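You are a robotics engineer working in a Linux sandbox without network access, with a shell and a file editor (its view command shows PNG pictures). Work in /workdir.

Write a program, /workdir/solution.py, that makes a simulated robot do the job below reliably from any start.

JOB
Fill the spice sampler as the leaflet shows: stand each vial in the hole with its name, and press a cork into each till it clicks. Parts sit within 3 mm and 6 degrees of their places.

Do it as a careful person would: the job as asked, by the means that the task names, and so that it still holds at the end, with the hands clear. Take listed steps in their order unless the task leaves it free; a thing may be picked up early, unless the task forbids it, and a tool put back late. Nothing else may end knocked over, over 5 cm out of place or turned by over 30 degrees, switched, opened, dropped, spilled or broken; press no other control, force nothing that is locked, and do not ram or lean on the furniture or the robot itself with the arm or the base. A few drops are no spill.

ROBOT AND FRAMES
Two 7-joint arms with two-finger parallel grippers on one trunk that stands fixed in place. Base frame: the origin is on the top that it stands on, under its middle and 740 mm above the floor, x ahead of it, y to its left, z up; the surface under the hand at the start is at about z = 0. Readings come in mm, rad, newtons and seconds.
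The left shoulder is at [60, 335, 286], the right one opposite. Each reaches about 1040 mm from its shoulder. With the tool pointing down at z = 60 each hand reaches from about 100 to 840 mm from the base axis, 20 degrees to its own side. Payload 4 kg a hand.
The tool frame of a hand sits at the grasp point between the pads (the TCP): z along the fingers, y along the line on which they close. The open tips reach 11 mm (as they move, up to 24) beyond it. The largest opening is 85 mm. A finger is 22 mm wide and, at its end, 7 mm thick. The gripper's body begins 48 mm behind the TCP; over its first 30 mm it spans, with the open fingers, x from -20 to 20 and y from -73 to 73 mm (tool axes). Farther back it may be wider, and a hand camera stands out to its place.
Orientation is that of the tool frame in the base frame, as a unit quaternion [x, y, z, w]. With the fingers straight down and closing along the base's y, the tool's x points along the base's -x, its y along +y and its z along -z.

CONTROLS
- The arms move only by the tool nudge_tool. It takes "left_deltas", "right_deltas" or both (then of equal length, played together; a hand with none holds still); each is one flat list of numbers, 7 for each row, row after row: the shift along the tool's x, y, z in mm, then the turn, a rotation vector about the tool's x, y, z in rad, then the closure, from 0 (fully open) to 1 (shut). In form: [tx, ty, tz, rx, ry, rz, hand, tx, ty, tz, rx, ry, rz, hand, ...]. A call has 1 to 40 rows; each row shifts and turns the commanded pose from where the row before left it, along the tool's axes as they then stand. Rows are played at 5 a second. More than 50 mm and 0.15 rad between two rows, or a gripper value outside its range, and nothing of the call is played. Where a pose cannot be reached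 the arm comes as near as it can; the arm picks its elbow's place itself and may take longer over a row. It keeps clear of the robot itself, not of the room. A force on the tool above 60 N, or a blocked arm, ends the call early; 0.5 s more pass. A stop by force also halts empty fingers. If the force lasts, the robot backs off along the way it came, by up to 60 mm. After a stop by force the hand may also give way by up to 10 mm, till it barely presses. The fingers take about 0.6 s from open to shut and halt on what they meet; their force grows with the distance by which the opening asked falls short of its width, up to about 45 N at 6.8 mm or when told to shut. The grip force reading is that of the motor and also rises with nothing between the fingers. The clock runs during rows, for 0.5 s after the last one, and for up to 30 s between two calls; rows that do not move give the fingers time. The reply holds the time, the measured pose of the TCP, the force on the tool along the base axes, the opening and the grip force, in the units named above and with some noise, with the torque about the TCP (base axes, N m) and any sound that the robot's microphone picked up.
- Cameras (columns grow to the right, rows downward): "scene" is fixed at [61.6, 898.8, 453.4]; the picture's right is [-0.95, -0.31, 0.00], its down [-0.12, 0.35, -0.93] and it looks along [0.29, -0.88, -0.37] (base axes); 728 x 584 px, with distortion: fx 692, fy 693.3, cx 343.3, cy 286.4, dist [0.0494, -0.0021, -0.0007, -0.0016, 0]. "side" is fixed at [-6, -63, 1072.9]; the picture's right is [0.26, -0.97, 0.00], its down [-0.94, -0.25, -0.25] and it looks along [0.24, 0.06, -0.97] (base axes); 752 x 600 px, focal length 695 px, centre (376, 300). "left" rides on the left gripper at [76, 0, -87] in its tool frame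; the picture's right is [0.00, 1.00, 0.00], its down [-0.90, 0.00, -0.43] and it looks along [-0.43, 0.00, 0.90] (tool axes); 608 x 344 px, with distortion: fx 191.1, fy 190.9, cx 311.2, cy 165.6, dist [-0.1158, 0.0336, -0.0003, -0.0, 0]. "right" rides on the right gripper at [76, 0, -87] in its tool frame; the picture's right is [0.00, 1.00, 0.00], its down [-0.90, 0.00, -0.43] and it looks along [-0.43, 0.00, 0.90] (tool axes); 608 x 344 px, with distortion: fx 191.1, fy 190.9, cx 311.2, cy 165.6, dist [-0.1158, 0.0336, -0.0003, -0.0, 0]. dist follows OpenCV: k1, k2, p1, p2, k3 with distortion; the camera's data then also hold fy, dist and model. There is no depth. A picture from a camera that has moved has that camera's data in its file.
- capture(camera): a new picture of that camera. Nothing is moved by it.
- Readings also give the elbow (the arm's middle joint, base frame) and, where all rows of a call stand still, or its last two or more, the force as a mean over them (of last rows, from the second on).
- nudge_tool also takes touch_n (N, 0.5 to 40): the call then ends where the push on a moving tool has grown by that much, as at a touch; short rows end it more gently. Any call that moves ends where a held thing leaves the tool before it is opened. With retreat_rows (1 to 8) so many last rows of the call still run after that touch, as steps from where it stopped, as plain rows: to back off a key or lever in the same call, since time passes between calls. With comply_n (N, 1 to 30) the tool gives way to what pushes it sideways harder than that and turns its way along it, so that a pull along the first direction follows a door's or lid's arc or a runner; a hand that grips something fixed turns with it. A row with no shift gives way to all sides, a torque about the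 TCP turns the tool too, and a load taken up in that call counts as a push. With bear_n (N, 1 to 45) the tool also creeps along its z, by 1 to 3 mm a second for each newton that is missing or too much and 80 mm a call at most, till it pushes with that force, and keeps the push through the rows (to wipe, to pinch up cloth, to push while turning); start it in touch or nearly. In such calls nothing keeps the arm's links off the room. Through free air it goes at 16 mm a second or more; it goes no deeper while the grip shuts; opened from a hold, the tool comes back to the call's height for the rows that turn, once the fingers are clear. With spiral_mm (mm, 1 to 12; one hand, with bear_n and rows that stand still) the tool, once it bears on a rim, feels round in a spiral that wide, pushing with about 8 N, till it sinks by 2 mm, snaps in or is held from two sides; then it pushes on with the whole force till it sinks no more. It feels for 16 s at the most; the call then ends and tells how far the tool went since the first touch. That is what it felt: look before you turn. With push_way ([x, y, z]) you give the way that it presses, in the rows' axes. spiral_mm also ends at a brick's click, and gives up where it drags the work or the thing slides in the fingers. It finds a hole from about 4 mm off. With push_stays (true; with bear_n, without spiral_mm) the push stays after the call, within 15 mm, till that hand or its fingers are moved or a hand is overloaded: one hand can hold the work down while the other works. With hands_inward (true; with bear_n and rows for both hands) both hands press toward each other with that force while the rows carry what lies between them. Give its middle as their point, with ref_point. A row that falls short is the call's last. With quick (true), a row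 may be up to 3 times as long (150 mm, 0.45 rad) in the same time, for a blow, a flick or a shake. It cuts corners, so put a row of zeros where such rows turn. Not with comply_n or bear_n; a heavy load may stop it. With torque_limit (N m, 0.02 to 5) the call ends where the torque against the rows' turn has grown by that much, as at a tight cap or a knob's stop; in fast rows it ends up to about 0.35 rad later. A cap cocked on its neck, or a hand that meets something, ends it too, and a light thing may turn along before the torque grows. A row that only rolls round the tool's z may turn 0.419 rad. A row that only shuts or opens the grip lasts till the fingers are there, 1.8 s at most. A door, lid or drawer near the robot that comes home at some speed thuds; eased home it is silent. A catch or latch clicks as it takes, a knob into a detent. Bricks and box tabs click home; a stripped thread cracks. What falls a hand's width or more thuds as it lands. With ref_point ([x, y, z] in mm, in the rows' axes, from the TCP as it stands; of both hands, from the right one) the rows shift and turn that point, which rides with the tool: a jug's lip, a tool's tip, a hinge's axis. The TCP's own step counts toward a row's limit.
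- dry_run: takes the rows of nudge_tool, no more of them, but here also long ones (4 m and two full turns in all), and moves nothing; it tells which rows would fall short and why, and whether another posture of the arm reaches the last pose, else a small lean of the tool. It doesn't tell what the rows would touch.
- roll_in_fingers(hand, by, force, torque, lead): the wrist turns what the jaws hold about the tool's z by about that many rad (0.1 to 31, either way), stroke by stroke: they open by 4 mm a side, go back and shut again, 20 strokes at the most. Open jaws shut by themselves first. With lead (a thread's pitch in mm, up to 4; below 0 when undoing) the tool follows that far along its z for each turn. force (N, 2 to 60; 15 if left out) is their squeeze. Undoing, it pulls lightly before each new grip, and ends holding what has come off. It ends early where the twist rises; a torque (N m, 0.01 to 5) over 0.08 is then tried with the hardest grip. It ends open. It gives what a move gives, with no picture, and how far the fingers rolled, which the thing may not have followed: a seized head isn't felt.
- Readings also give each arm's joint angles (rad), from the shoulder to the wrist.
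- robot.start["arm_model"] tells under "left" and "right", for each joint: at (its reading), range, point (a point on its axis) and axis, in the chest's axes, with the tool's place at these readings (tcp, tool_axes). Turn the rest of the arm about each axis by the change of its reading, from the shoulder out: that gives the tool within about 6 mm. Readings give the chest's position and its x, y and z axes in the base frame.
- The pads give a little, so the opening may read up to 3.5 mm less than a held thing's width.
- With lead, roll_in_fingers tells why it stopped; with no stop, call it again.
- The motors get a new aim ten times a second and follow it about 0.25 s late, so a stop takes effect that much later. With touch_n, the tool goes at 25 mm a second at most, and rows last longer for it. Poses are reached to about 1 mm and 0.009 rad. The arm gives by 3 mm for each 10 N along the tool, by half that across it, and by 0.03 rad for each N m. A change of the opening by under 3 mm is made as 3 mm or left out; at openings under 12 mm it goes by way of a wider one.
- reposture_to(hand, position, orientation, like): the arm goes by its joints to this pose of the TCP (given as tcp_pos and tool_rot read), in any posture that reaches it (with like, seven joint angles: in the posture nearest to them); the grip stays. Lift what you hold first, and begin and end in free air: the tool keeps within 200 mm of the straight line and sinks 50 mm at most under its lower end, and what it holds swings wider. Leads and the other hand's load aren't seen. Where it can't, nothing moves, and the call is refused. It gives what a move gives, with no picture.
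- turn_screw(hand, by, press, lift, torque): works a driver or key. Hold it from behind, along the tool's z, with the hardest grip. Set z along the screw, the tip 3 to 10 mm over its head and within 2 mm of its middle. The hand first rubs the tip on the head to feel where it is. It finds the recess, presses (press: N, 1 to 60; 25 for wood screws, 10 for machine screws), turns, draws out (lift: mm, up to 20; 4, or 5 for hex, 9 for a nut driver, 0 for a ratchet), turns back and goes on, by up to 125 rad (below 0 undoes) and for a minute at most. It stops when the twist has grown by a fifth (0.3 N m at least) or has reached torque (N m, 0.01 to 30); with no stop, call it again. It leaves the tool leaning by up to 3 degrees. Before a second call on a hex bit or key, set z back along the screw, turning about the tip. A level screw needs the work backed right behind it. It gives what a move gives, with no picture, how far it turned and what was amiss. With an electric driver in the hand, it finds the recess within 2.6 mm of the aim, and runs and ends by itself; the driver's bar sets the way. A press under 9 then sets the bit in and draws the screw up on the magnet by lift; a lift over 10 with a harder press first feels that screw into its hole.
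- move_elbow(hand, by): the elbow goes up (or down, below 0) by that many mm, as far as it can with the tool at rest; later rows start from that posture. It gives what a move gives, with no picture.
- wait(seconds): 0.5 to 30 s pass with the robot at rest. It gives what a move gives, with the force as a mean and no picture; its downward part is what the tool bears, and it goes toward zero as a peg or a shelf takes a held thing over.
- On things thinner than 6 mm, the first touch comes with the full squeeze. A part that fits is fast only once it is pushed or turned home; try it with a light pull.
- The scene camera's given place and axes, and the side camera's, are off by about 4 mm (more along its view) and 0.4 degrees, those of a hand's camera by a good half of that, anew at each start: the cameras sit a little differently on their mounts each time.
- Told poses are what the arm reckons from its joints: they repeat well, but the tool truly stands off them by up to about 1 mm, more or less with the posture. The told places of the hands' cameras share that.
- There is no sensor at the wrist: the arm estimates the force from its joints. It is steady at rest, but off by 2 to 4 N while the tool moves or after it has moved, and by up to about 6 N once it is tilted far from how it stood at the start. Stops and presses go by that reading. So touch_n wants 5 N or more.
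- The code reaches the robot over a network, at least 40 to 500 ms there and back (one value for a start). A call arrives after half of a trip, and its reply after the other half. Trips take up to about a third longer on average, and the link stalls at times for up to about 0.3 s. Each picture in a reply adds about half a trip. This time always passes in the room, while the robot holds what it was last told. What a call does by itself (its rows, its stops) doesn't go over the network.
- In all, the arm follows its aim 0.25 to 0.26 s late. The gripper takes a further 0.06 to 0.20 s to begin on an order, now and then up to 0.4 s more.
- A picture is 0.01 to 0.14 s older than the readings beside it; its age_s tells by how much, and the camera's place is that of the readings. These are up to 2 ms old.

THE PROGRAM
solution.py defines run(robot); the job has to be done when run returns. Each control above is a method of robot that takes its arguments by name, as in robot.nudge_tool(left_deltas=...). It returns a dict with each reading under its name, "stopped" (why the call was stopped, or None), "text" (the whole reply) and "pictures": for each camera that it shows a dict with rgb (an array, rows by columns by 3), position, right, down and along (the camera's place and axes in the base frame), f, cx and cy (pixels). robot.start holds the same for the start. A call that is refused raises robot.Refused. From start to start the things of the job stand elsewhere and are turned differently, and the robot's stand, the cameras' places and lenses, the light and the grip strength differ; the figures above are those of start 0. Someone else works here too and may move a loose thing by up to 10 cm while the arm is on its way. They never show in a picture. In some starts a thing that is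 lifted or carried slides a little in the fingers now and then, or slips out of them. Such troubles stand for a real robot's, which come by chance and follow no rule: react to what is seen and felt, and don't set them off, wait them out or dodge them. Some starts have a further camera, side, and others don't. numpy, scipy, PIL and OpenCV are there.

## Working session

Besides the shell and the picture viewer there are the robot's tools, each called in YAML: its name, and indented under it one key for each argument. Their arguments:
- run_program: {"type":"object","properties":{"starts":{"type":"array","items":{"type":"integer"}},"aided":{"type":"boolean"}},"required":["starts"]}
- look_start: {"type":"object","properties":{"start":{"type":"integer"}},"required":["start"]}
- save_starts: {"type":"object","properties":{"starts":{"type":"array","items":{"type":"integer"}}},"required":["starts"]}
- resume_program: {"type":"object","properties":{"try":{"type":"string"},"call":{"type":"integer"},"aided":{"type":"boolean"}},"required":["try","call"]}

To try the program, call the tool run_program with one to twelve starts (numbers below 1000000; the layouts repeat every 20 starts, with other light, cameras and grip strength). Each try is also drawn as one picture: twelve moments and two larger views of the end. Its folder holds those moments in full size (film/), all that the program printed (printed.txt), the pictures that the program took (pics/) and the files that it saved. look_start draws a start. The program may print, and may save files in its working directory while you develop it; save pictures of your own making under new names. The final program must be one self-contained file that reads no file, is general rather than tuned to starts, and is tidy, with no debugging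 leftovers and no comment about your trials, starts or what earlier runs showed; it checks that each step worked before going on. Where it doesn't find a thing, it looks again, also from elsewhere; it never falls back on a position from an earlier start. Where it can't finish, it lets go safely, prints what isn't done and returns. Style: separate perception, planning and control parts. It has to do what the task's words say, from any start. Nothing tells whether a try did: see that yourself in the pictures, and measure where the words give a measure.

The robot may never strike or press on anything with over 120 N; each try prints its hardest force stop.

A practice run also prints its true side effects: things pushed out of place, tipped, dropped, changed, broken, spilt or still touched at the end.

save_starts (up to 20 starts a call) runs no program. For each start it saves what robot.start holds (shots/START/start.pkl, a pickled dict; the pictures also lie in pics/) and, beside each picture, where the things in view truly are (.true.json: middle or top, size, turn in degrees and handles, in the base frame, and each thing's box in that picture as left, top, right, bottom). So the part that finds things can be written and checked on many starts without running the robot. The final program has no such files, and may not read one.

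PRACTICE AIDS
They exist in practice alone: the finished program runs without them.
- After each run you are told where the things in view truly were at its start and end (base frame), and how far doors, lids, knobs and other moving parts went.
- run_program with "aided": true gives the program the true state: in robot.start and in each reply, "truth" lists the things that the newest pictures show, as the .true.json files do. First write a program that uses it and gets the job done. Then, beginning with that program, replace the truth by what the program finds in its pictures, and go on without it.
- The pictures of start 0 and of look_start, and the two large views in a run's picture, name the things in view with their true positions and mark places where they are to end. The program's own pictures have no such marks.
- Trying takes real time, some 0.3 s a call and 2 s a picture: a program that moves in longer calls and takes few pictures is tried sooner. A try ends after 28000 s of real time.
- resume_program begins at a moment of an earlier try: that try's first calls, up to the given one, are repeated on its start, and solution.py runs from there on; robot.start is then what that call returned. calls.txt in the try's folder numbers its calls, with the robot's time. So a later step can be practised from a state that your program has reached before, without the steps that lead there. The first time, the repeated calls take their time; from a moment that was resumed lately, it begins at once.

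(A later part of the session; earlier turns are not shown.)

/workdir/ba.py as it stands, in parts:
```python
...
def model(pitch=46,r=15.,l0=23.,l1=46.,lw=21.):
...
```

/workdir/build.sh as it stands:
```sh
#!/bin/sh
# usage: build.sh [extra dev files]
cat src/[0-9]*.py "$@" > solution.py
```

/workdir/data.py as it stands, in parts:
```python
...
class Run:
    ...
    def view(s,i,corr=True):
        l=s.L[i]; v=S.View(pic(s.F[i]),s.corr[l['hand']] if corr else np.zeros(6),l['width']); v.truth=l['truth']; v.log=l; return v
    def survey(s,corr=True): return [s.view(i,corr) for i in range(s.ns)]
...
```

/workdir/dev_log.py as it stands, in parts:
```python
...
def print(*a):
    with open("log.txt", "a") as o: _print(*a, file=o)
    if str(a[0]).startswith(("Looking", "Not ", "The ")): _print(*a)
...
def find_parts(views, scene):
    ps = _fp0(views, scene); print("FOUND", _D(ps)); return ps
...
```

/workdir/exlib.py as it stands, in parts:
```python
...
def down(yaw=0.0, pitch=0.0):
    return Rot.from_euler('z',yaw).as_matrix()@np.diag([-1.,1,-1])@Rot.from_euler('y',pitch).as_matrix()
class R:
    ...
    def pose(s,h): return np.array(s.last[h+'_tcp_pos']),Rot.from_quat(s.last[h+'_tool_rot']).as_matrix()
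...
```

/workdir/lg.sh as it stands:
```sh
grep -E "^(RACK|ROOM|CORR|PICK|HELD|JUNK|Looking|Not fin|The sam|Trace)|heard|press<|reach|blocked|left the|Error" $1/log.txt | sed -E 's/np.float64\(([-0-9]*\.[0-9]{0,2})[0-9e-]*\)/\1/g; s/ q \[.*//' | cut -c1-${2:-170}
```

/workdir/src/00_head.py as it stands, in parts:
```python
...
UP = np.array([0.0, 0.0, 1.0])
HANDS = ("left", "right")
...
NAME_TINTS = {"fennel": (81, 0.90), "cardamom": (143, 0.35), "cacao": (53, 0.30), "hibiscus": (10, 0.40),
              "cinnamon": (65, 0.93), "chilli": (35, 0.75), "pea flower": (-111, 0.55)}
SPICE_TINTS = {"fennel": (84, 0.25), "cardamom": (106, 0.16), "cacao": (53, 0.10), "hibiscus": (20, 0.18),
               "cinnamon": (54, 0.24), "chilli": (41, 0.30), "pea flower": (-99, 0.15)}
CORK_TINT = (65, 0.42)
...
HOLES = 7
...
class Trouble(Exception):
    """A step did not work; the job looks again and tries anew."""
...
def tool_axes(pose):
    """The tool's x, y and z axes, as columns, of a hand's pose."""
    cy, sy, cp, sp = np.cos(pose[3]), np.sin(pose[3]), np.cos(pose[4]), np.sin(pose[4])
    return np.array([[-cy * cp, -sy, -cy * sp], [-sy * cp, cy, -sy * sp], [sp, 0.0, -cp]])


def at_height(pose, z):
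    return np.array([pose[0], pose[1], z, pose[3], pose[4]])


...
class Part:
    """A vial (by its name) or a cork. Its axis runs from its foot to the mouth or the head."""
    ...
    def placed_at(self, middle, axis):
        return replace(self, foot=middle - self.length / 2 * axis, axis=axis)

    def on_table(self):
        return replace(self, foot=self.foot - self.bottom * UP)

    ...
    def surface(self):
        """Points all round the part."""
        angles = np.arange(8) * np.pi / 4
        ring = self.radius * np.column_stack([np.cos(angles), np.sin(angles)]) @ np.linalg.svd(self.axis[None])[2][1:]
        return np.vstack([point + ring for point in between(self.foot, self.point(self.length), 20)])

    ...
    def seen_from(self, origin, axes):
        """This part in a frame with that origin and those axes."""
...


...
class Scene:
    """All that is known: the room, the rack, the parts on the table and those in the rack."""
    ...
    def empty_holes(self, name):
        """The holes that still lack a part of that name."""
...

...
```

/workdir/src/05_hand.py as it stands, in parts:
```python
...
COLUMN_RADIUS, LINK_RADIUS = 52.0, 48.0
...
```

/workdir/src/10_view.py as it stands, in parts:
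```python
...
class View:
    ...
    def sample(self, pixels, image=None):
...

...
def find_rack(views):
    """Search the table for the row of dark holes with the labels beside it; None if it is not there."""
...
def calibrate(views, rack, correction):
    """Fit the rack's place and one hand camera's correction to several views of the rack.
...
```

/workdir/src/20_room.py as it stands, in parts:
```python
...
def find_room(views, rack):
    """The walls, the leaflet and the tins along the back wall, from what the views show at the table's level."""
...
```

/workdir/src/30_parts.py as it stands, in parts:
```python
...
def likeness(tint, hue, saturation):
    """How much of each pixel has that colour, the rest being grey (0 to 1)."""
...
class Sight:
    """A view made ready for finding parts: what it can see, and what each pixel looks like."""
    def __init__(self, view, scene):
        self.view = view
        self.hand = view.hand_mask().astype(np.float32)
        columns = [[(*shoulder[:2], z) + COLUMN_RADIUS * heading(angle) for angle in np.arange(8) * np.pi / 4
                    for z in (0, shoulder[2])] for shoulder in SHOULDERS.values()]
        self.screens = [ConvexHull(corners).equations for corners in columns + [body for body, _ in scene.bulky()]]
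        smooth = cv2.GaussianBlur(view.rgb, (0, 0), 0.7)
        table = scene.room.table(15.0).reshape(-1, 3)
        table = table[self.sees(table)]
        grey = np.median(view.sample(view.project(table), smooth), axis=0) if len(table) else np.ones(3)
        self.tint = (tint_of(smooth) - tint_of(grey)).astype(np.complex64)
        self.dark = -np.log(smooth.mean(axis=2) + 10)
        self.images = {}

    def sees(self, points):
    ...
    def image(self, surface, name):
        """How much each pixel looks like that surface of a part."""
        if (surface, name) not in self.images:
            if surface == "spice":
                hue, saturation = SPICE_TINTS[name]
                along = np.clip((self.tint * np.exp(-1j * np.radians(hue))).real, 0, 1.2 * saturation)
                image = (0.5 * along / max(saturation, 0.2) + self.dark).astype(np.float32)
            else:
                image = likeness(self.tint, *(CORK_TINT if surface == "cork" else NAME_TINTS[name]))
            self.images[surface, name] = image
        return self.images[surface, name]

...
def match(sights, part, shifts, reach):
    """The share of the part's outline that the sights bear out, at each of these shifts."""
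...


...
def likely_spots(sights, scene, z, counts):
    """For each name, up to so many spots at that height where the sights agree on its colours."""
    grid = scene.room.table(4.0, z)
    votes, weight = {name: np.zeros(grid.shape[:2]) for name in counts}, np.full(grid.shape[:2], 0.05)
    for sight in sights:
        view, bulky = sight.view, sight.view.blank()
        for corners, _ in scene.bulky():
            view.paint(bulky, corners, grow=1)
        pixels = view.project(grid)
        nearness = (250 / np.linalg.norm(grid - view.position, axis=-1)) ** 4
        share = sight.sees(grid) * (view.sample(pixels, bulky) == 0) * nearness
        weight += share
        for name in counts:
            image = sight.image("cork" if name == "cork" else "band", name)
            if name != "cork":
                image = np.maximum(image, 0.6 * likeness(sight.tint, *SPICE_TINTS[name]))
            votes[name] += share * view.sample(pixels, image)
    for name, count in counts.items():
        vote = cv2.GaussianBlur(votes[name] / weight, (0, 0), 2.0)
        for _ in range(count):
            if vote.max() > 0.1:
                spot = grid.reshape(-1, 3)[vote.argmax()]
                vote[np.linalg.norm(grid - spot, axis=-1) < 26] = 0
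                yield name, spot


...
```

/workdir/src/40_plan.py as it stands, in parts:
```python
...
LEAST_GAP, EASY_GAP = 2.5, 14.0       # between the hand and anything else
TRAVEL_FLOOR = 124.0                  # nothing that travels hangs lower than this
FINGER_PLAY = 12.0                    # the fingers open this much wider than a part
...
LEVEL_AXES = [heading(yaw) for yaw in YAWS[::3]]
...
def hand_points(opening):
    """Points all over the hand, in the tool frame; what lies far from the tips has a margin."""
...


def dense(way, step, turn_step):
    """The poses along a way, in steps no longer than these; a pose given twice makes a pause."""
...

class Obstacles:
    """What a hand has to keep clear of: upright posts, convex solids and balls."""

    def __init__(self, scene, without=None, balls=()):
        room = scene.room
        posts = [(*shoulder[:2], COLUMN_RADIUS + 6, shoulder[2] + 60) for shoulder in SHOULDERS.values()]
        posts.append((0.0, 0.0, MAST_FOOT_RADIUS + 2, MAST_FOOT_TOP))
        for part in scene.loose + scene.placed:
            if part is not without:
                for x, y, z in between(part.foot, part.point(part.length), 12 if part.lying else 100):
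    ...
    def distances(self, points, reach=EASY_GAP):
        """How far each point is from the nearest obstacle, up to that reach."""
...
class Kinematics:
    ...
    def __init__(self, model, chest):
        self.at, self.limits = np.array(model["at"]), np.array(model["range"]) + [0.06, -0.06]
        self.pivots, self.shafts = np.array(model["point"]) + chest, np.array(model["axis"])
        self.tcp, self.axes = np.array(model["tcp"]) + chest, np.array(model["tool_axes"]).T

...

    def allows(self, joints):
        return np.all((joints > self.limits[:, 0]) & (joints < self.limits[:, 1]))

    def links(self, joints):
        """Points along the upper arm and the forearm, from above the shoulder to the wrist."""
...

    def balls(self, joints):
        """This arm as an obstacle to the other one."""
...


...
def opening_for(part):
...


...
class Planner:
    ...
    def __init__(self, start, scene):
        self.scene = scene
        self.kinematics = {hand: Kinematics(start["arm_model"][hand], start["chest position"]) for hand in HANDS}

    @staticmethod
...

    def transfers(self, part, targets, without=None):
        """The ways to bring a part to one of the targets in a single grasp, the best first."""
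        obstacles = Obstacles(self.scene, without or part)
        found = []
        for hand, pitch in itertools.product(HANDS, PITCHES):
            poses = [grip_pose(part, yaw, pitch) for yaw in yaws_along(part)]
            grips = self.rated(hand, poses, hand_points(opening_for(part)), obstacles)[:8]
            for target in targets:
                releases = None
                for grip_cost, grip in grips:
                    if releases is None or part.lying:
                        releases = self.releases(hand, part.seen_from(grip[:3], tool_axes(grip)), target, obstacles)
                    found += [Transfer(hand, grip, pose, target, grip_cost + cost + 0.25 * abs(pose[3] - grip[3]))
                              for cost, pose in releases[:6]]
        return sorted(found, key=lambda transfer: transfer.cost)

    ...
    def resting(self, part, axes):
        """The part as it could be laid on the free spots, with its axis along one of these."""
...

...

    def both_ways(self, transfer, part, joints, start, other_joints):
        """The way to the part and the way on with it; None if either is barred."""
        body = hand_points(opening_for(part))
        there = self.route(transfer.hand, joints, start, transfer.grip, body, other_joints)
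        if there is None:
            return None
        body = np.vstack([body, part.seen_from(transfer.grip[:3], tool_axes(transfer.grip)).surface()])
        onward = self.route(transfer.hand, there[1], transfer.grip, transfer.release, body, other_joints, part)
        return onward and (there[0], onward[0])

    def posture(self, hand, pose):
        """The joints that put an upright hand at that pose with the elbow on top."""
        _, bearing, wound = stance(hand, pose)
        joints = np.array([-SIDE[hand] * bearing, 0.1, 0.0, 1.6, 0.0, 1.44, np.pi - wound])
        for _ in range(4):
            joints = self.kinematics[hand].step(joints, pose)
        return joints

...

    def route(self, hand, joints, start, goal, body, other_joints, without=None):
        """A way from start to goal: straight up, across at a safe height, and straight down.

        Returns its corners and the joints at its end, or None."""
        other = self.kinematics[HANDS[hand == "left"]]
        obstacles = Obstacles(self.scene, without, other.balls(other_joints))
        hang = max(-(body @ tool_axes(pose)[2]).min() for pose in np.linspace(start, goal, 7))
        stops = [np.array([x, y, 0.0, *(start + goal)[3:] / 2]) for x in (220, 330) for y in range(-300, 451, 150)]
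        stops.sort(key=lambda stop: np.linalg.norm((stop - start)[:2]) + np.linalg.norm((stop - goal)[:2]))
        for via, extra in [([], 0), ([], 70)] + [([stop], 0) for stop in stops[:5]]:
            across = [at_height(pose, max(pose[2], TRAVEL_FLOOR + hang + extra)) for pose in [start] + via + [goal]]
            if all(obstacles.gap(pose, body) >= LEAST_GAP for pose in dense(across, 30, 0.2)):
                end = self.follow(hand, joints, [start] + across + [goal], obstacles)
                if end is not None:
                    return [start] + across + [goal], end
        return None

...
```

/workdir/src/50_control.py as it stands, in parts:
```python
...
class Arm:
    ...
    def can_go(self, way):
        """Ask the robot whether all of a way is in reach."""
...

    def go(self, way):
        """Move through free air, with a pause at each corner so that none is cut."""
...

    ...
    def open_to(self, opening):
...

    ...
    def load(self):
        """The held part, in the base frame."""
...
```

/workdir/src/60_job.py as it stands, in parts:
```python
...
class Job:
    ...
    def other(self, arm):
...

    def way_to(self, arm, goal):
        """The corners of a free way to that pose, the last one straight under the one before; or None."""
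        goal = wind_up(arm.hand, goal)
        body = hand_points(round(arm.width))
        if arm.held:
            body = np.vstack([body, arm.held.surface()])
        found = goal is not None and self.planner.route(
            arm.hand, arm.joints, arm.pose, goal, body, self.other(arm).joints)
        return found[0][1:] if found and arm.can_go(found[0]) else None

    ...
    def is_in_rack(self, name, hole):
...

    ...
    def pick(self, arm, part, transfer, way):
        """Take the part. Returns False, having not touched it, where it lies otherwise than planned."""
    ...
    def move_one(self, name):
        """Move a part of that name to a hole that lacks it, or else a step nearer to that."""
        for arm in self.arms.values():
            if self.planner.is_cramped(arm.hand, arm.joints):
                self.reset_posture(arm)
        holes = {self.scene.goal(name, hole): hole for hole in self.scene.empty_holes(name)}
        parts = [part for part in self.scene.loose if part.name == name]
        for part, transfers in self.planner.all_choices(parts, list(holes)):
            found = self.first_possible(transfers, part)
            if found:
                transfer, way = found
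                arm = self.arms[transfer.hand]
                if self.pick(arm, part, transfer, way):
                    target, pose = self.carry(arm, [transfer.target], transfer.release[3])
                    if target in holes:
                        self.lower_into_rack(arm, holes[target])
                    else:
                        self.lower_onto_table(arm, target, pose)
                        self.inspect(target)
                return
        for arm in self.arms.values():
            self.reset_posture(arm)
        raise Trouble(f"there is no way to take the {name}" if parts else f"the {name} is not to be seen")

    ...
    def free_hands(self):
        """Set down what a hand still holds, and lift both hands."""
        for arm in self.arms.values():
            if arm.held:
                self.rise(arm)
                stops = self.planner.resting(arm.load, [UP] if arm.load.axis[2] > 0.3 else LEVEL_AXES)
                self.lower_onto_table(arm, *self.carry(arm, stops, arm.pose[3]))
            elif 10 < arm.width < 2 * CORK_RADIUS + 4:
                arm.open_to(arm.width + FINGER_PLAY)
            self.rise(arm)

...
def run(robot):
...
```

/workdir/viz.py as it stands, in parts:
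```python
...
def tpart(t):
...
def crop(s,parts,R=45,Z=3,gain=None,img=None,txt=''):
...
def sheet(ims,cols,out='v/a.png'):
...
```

```bash
cd /workdir && python - <<'EOF'
def sub(f,a,b):
    s=open(f).read(); assert s.count(a)==1,(f,a,s.count(a)); open(f,'w').write(s.replace(a,b))
f='src/40_plan.py'
sub(f,'''class Obstacles:
''','''def stays_clear(gaps, least):
    """Whether no gap along a way is under the least; one that begins in a tight spot must lead out of it."""
    widest = -np.inf
    for gap in gaps:
        if gap < min(least, widest - 2):
            return False
        widest = max(widest, gap)
    return True


class Obstacles:
''')
sub(f,'''    def allows(self, joints):
        return np.all((joints > self.limits[:, 0]) & (joints < self.limits[:, 1]))
''','''    def slack(self, joints):
        """How far the joints are from their nearest limit."""
        return min((joints - self.limits[:, 0]).min(), (self.limits[:, 1] - joints).min())
''')
sub(f,'''        self.scene = scene
        self.kinematics =''','''        self.scene = scene
        self.tried = []
        self.kinematics =''')
sub(f,'''                for grip_cost, grip in grips:
''','''                for grip_cost, grip in grips:
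                    grip_cost += 1.5 * self.times_tried(hand, grip)
''')
sub(f,'''    def transfers(self, part, targets, without=None):''','''    def times_tried(self, hand, grip):
        """How often much the same grip has been tried before, in vain."""
        return sum(old.hand == hand and np.all(np.abs(grip - old.grip) < (15, 15, 15, 0.6, 0.1)) for old in self.tried)

    def transfers(self, part, targets, without=None):''')
s=open(f).read()
a=s.index('    def both_ways('); b=s.index('    def posture(')
s=s[:a]+'''    def obstacles_for(self, hand, other_joints, without=None):
        """The scene and the other arm."""
        return Obstacles(self.scene, without, self.kinematics[HANDS[hand == "left"]].balls(other_joints))

    def both_ways(self, transfer, part, joints, start, other_joints):
        """The way to the part and the way on with it; None if either is barred."""
        hand, grip = transfer.hand, transfer.grip
        obstacles = self.obstacles_for(hand, other_joints, part)
        body = hand_points(opening_for(part))
        loaded = np.vstack([body, part.seen_from(grip[:3], tool_axes(grip)).surface()])
        there = self.route(hand, joints, start, grip, body, obstacles)
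        onward = there and self.route(hand, there[1], grip, transfer.release, loaded, obstacles)
        if onward and min(obstacles.gap(grip, body), obstacles.gap(onward[0][1], loaded)) >= LEAST_GAP:
            return there[0], onward[0]
        return None

'''+s[b:]
a=s.index('    def route(')
s=s[:a]+'''    def route(self, hand, joints, start, goal, body, obstacles):
        """A way from start to goal: straight up, across at a safe height, and straight down.

        Returns its corners and the joints at its end, or None."""
        hang = max(-(body @ tool_axes(pose)[2]).min() for pose in np.linspace(start, goal, 7))
        stops = [np.array([x, y, 0.0, *(start + goal)[3:] / 2]) for x in (220, 330) for y in range(-300, 451, 150)]
        stops.sort(key=lambda stop: np.linalg.norm((stop - start)[:2]) + np.linalg.norm((stop - goal)[:2]))
        for via, extra in [([], 0), ([], 70)] + [([stop], 0) for stop in stops[:5]]:
            across = [at_height(pose, max(pose[2], TRAVEL_FLOOR + hang + extra)) for pose in [start] + via + [goal]]
            poses = [at_height(start, max(start[2], TRAVEL_FLOOR + hang)), across[0]] + dense(across, 30, 0.2)
            if stays_clear((obstacles.gap(pose, body) for pose in poses), LEAST_GAP):
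                end = self.follow(hand, joints, [start] + across + [goal], obstacles)
                if end is not None:
                    return [start] + across + [goal], end
        return None

    def follow(self, hand, joints, way, obstacles):
        """The joints at the end of a way; None if they come to a limit or the arm's links hit something."""
        kinematics = self.kinematics[hand]
        states = list(itertools.accumulate(dense(way, 40, 0.2), kinematics.step, initial=joints))
        slacks = (np.degrees(kinematics.slack(state)) for state in states)
        gaps = (obstacles.distances(kinematics.links(state), LINK_RADIUS + 5).min() for state in states)
        return states[-1] if stays_clear(slacks, LEAST_SLACK) and stays_clear(gaps, LINK_RADIUS) else None
'''
open(f,'w').write(s)
sub(f,'''np.array(model["range"]) + [0.06, -0.06]''','''np.array(model["range"])''')
sub(f,'''TRAVEL_FLOOR = 124.0 ''','''LEAST_SLACK = 3.5                     # degrees between a joint and its limit
TRAVEL_FLOOR = 124.0 ''')
f='src/60_job.py'
sub(f,'''        found = goal is not None and self.planner.route(
            arm.hand, arm.joints, arm.pose, goal, body, self.other(arm).joints)
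''','''        obstacles = self.planner.obstacles_for(arm.hand, self.other(arm).joints)
        found = goal is not None and self.planner.route(arm.hand, arm.joints, arm.pose, goal, body, obstacles)
''')
sub(f,'''                arm = self.arms[transfer.hand]
                if self.pick(''','''                arm = self.arms[transfer.hand]
                self.planner.tried.append(transfer)
                if self.pick(''')
sub(f,'''                stops = self.planner.resting(arm.load, [UP] if arm.load.axis[2] > 0.3 else LEVEL_AXES)
''','''                stops = self.planner.resting(arm.load, [UP] if arm.load.axis[2] > 0.3 else LEVEL_AXES)
                if arm.load.upright and Obstacles(self.scene).distances(arm.load.on_table().surface()).min() > 5:
                    stops.append(arm.load.on_table())
''')
EOF
cat > sm.py <<'EOF'
import sys,re,numpy as np
for d in sys.argv[1:]:
    L=open(d+'/log.txt').read().split('\n')
    sp=sum('press<lower_into' in l for l in L); picks=sum(l.startswith('PICK') for l in L)
    R=[l for l in L if l.startswith('REFIT')]; one=[l for l in R if re.search(r' 1 from',l)]
    sc=[(float(re.search(r', ([-0-9.]+)\)$',l).group(1)),l.split()[2]) for l in one if not l.endswith('None')]
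    mv=[]
    for l in one:
        m=re.search(r'from \[(.*?)\].*array\(\[(.*?)\]\), \[(.*?)\]',l)
        if m: mv.append(np.linalg.norm(np.fromstring(m.group(1),sep=' ')-np.fromstring(m.group(2),sep=',')))
    pr=sum('press<bear' in l for l in L)
    print(d[5:],'picks',picks,'spirals',sp,'presses',pr,'inspects',len(R)-len(one),'none',sum(l.endswith('None') for l in R),'minscore',sorted(sc)[:2],'maxmove',np.round(sorted(mv)[-3:],1),'resets',sum('reset_posture<' in l and 'go<' not in l for l in L))
EOF
python sm.py runs/010_*/ 2>&1 | sed 's/np.float64//g'
```

```text
010_start20/ picks 14 spirals 0 presses 8 inspects 1 none 0 minscore [(0.18, 'cinnamon'), (0.24, 'cinnamon')] maxmove [1.  1.1 2. ] resets 2
010_start21/ picks 0 spirals 0 presses 0 inspects 0 none 0 minscore [] maxmove [] resets 2
010_start22/ picks 14 spirals 0 presses 11 inspects 1 none 0 minscore [(0.17, 'chilli'), (0.23, 'fennel')] maxmove [0.9 0.9 1.4] resets 2
010_start23/ picks 15 spirals 0 presses 11 inspects 1 none 1 minscore [(0.27, 'fennel'), (0.31, 'cinnamon')] maxmove [1.3 1.3 1.6] resets 2
010_start24/ picks 14 spirals 0 presses 11 inspects 0 none 0 minscore [(0.19, 'hibiscus'), (0.24, 'cinnamon')] maxmove [1.6 1.7 2. ] resets 2
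010_start25/ picks 15 spirals 1 presses 10 inspects 1 none 0 minscore [(0.25, 'cork'), (0.27, 'hibiscus')] maxmove [1.2 1.4 1.7] resets 2
010_start26/ picks 14 spirals 1 presses 9 inspects 0 none 0 minscore [(0.24, 'cardamom'), (0.3, 'cinnamon')] maxmove [0.8 1.2 2.5] resets 2
010_start27/ picks 15 spirals 0 presses 12 inspects 2 none 1 minscore [(0.29, 'hibiscus'), (0.32, 'cardamom')] maxmove [1.1 1.1 1.1] resets 2
010_start28/ picks 14 spirals 0 presses 9 inspects 0 none 0 minscore [(0.18, 'pea'), (0.3, 'cardamom')] maxmove [2.  2.  2.2] resets 2
010_start29/ picks 0 spirals 0 presses 0 inspects 0 none 0 minscore [] maxmove [] resets 2
010_start30/ picks 14 spirals 0 presses 11 inspects 0 none 0 minscore [(0.23, 'pea'), (0.28, 'cardamom')] maxmove [0.9 1.  1. ] resets 2
010_start31/ picks 5 spirals 0 presses 0 inspects 0 none 0 minscore [(0.32, 'cacao'), (0.32, 'cinnamon')] maxmove [0.7 0.8 2.8] resets 2
```

```bash
cd /workdir && for s in 21 29; do ls runs/010_start$s runs/010_start$s/pics | tr '\n' ' '; echo; tail -4 runs/010_start$s/log.txt | cut -c1-200; cat runs/010_start$s/printed.txt; tail -2 runs/010_start$s/calls.txt; done; sh build.sh; cat > t_low2.py <<'EOF'
from viz import *
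import sys,re
ims=[]
for d in sys.argv[1:]:
    try: r=Run(d)
    except Exception: continue
    room=None
    for l in open(d+'/log.txt'):
        m=re.match(r'REFIT n(\d+) (.*?) 1 from .*array\(\[(.*?)\]\), \[(.*?)\], ([-0-9.]+)\)',l)
        if m and float(m.group(5))<.255:
            room=room or S.find_room(r.survey(),r.rack); v=r.view(int(m.group(1))); s=S.Sight(v,S.Scene(room,r.rack))
            p=S.Part(m.group(2),S.UP,S.UP).placed_at(np.fromstring(m.group(3),sep=','),np.fromstring(m.group(4),sep=','))
            T=[tpart(t) for t in v.truth if 'vial' in t['name']]; e=min([np.linalg.norm(t.foot-p.foot) for t in T]+[99])
            ims.append(crop(s,[p],R=55,Z=2,txt=f'{d[14:]} {p.name} {m.group(5)} e{e:.1f} z{v.log["pos"][2]:.0f}'))
sheet(ims,6)
EOF
python t_low2.py runs/010_start*
```

```text
runs/010_start21: log.txt looks.jsonl pics printed.txt solution.py  runs/010_start21/pics: 000_left.json 000_left.png 000_right.json 000_right.png 000_scene.json 000_scene.png 000_side.json 000_side.png 009_right.json 009_right.png 012_right.json 012_right.png 015_right.json 015_right.png 019_right.json 019_right.png 025_left.json 025_left.png 028_left.json 028_left.png 031_left.json 031_left.png 035_left.json 035_left.png 038_left.json 038_left.png 041_left.json 041_left.png 045_left.json 045_left.png 048_left.json 048_left.png 054_right.json 054_right.png 058_right.json 058_right.png 061_right.json 061_right.png 065_right.json 065_right.png 
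  t=59 n12 r go<travel [305.1 -21.9 148.1] w85.2 F[0.1, -0.5, 1.3]  
  t=64 n13 r go<travel [229.7 196.6 147. ] w85.2 F[0.6, 0.1, 1.1]  
  t=66 n14 r go<travel [255.8 148.8 150.2] w85.2 F[-0.1, 0.0, 2.0]  
  t=72 n15 r go<travel [ 388.3 -376.9  217.3] w85.2 F[-0.2, 2.0, 1.0]  
runs/010_start29: log.txt looks.jsonl pics printed.txt solution.py  runs/010_start29/pics: 000_left.json 000_left.png 000_right.json 000_right.png 000_scene.json 000_scene.png 000_side.json 000_side.png 009_right.json 009_right.png 012_right.json 012_right.png 015_right.json 015_right.png 019_right.json 019_right.png 025_left.json 025_left.png 028_left.json 028_left.png 032_left.json 032_left.png 035_left.json 035_left.png 039_left.json 039_left.png 044_left.json 044_left.png 048_left.json 048_left.png 052_left.json 052_left.png 058_right.json 058_right.png 062_right.json 062_right.png 065_right.json 065_right.png 069_right.json 069_right.png 
  t=55 n12 r go<travel [ 353.6 -164.6  149.6] w85.2 F[0.3, 1.6, -0.2]  
  t=60 n13 r go<travel [279.1  54.1 149.4] w85.2 F[0.4, -0.4, 1.5]  
  t=64 n14 r go<travel [304.7   6.3 149.4] w85.2 F[-0.8, -0.1, -0.7]  
  t=69 n15 r go<travel [ 390.6 -518.3  219.2] w85.2 F[-0.3, 0.7, -0.2]  tail: cannot open 'runs/010_start21/calls.txt' for reading: No such file or directory
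tail: cannot open 'runs/010_start29/calls.txt' for reading: No such file or directory
```

View /workdir/v/a.png

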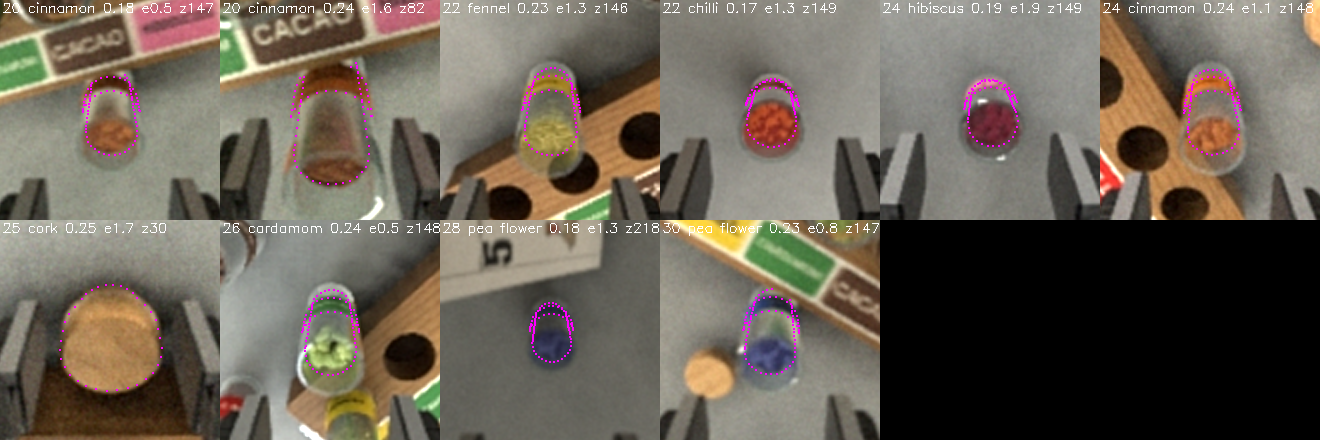

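```bash
cd /workdir && dmesg 2>/dev/null | grep -iE "oom|killed" | tail -4 | cut -c1-200; free -m; cat > t_mem.py <<'EOF'
from data import *
import resource,time
def m(t): print(t,resource.getrusage(resource.RUSAGE_SELF).ru_maxrss//1024,'MB %.1fs'%time.process_time())
m('import'); r=Run('runs/010_start22'); vs=[r.view(i) for i in range(16)]; m('views')
rack=S.find_rack(vs[:9]); m('rack'); room=S.find_room(vs,r.rack); m('room'); S.calibrate(vs[:4],rack,np.zeros(6)); m('cal')
ps=S.find_parts(vs,S.Scene(room,r.rack)); m('parts %d'%len(ps))
EOF
python t_mem.py
```

```text
               total        used        free      shared  buff/cache   available
Mem:            3984         362        3397          13         449        3622
Swap:              0           0           0
import 89 MB 0.5s
views 133 MB 0.6s
rack 146 MB 0.8s
room 179 MB 1.1s
cal 179 MB 1.5s
parts 14 397 MB 15.0s
```

```bash
cd /workdir && python - <<'EOF'
def sub(f,a,b):
    s=open(f).read(); assert s.count(a)==1,(f,a,s.count(a)); open(f,'w').write(s.replace(a,b))
f='src/30_parts.py'
sub(f,'''        self.images = {}
''','''        self.images = {}                  # by surface, for the name last asked for
''')
sub(f,'''        if (surface, name) not in self.images:
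            if surface''','''        if (surface, name) not in self.images:
            self.images = {key: image for key, image in self.images.items() if key[1] == name}
            if surface''')
sub(f,'''        for name in counts:
            image = sight.image("cork" if name == "cork" else "band", name)
            if name != "cork":
                image = np.maximum(image, 0.6 * likeness(sight.tint, *SPICE_TINTS[name]))
            votes[name] += share * view.sample(pixels, image)
''','''        tint = view.sample(pixels, np.dstack([sight.tint.real, sight.tint.imag])) @ (1, 1j)
        for name in counts:
            if name == "cork":
                votes[name] += share * likeness(tint, *CORK_TINT)
            else:
                votes[name] += share * np.maximum(likeness(tint, *NAME_TINTS[name]),
                                                  0.6 * likeness(tint, *SPICE_TINTS[name]))
''')
EOF
sh build.sh; python t_mem.py; python - <<'EOF'
import cProfile,pstats
from data import *
r=Run('runs/010_start22'); vs=[r.view(i) for i in range(16)]; room=S.find_room(vs,r.rack)
cProfile.run('S.find_parts(vs,S.Scene(room,r.rack))','/tmp/p'); pstats.Stats('/tmp/p').sort_stats('cumtime').print_stats(14)
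EOF
```

```text
import 89 MB 0.5s
views 133 MB 0.6s
rack 146 MB 0.8s
room 179 MB 1.1s
cal 179 MB 1.4s
parts 14 264 MB 14.9s
Tue Dec 29 15:16:26 2026    /tmp/p

         9155016 function calls (9088078 primitive calls) in 15.891 seconds

   Ordered by: cumulative time
   List reduced from 205 to 14 due to restriction <14>

   ncalls  tottime  percall  cumtime  percall filename:lineno(function)
        1    0.000    0.000   15.891   15.891 {built-in method builtins.exec}
        1    0.000    0.000   15.891   15.891 <string>:1(<module>)
        1    0.004    0.004   15.891   15.891 /workdir/solution.py:831(find_parts)
        1    0.001    0.001   15.679   15.679 /workdir/solution.py:819(part_guesses)
       63    0.001    0.000   14.445    0.229 /workdir/solution.py:767(best_fit)
67215/285    0.028    0.000   14.257    0.050 {built-in method builtins.sorted}
     1430    0.003    0.000   14.252    0.010 /workdir/solution.py:773(<genexpr>)
     1241    0.041    0.000   14.250    0.011 /workdir/solution.py:731(fit_part)
     2959    0.018    0.000   14.127    0.005 /workdir/solution.py:725(match)
    14114    0.017    0.000   14.099    0.001 /workdir/solution.py:727(<genexpr>)
    11155    0.703    0.000   14.082    0.001 /workdir/solution.py:706(contrast)
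    23366    3.196    0.000    6.215    0.000 /workdir/solution.py:664(sees)
    33465    0.619    0.000    5.512    0.000 /workdir/solution.py:690(outlines)
    68334    2.751    0.000    3.688    0.000 /workdir/solution.py:337(project)
```

```bash
cd /workdir && cat > dev_drop.py <<'EOF'


# ---- dev: deliberate drops ----
_pick1 = Job.pick
_D2 = {}
def _pick_drop(self, arm, part, transfer, way):
    if not _D2:
        rng = _D2["rng"] = np.random.default_rng(int(abs(self.robot.start["left_tcp_pos"][0] * 10)))
        _D2["vials"] = set(rng.permutation(list(NAME_TINTS))[:2]); _D2["corks"] = set(rng.permutation(7)[:3] + 7); _D2["probe"] = {4, 10}
    n = len(self.scene.placed)
    ok = _pick1(self, arm, part, transfer, way)
    if ok and (part.name in _D2["vials"] or n in _D2["corks"]):
        _D2["vials"].discard(part.name); _D2["corks"].discard(n)
        p = arm.pose.copy(); p[2] -= _D2["rng"].uniform(10, 40)
        p[4] += np.radians(_D2["rng"].choice([4, 8]) if not part.is_cork else _D2["rng"].choice([10, 25, 40]))
        if arm.can_go([arm.pose, p]): arm.go([p])
        arm.open_to(60)
        raise Trouble("DROP " + part.name)
    return ok
Job.pick = _pick_drop
_mo1 = Job.move_one
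def _mo(self, name):
    n = len(self.scene.placed)
    if _D2 and n in _D2["probe"] and PROBE:
        _D2["probe"].discard(n)
        for hole in range(HOLES):
            nm = "cork" if n > 7 else self.scene.rack.names[hole]
            print("PROBE", nm, hole, hole not in self.scene.empty_holes(nm), self.is_in_rack(nm, hole))
    return _mo1(self, name)
Job.move_one = _mo
PROBE = True
EOF
sh build.sh dev_log.py dev_drop.py; python -c "import solution"
```

```text
(no output)
```

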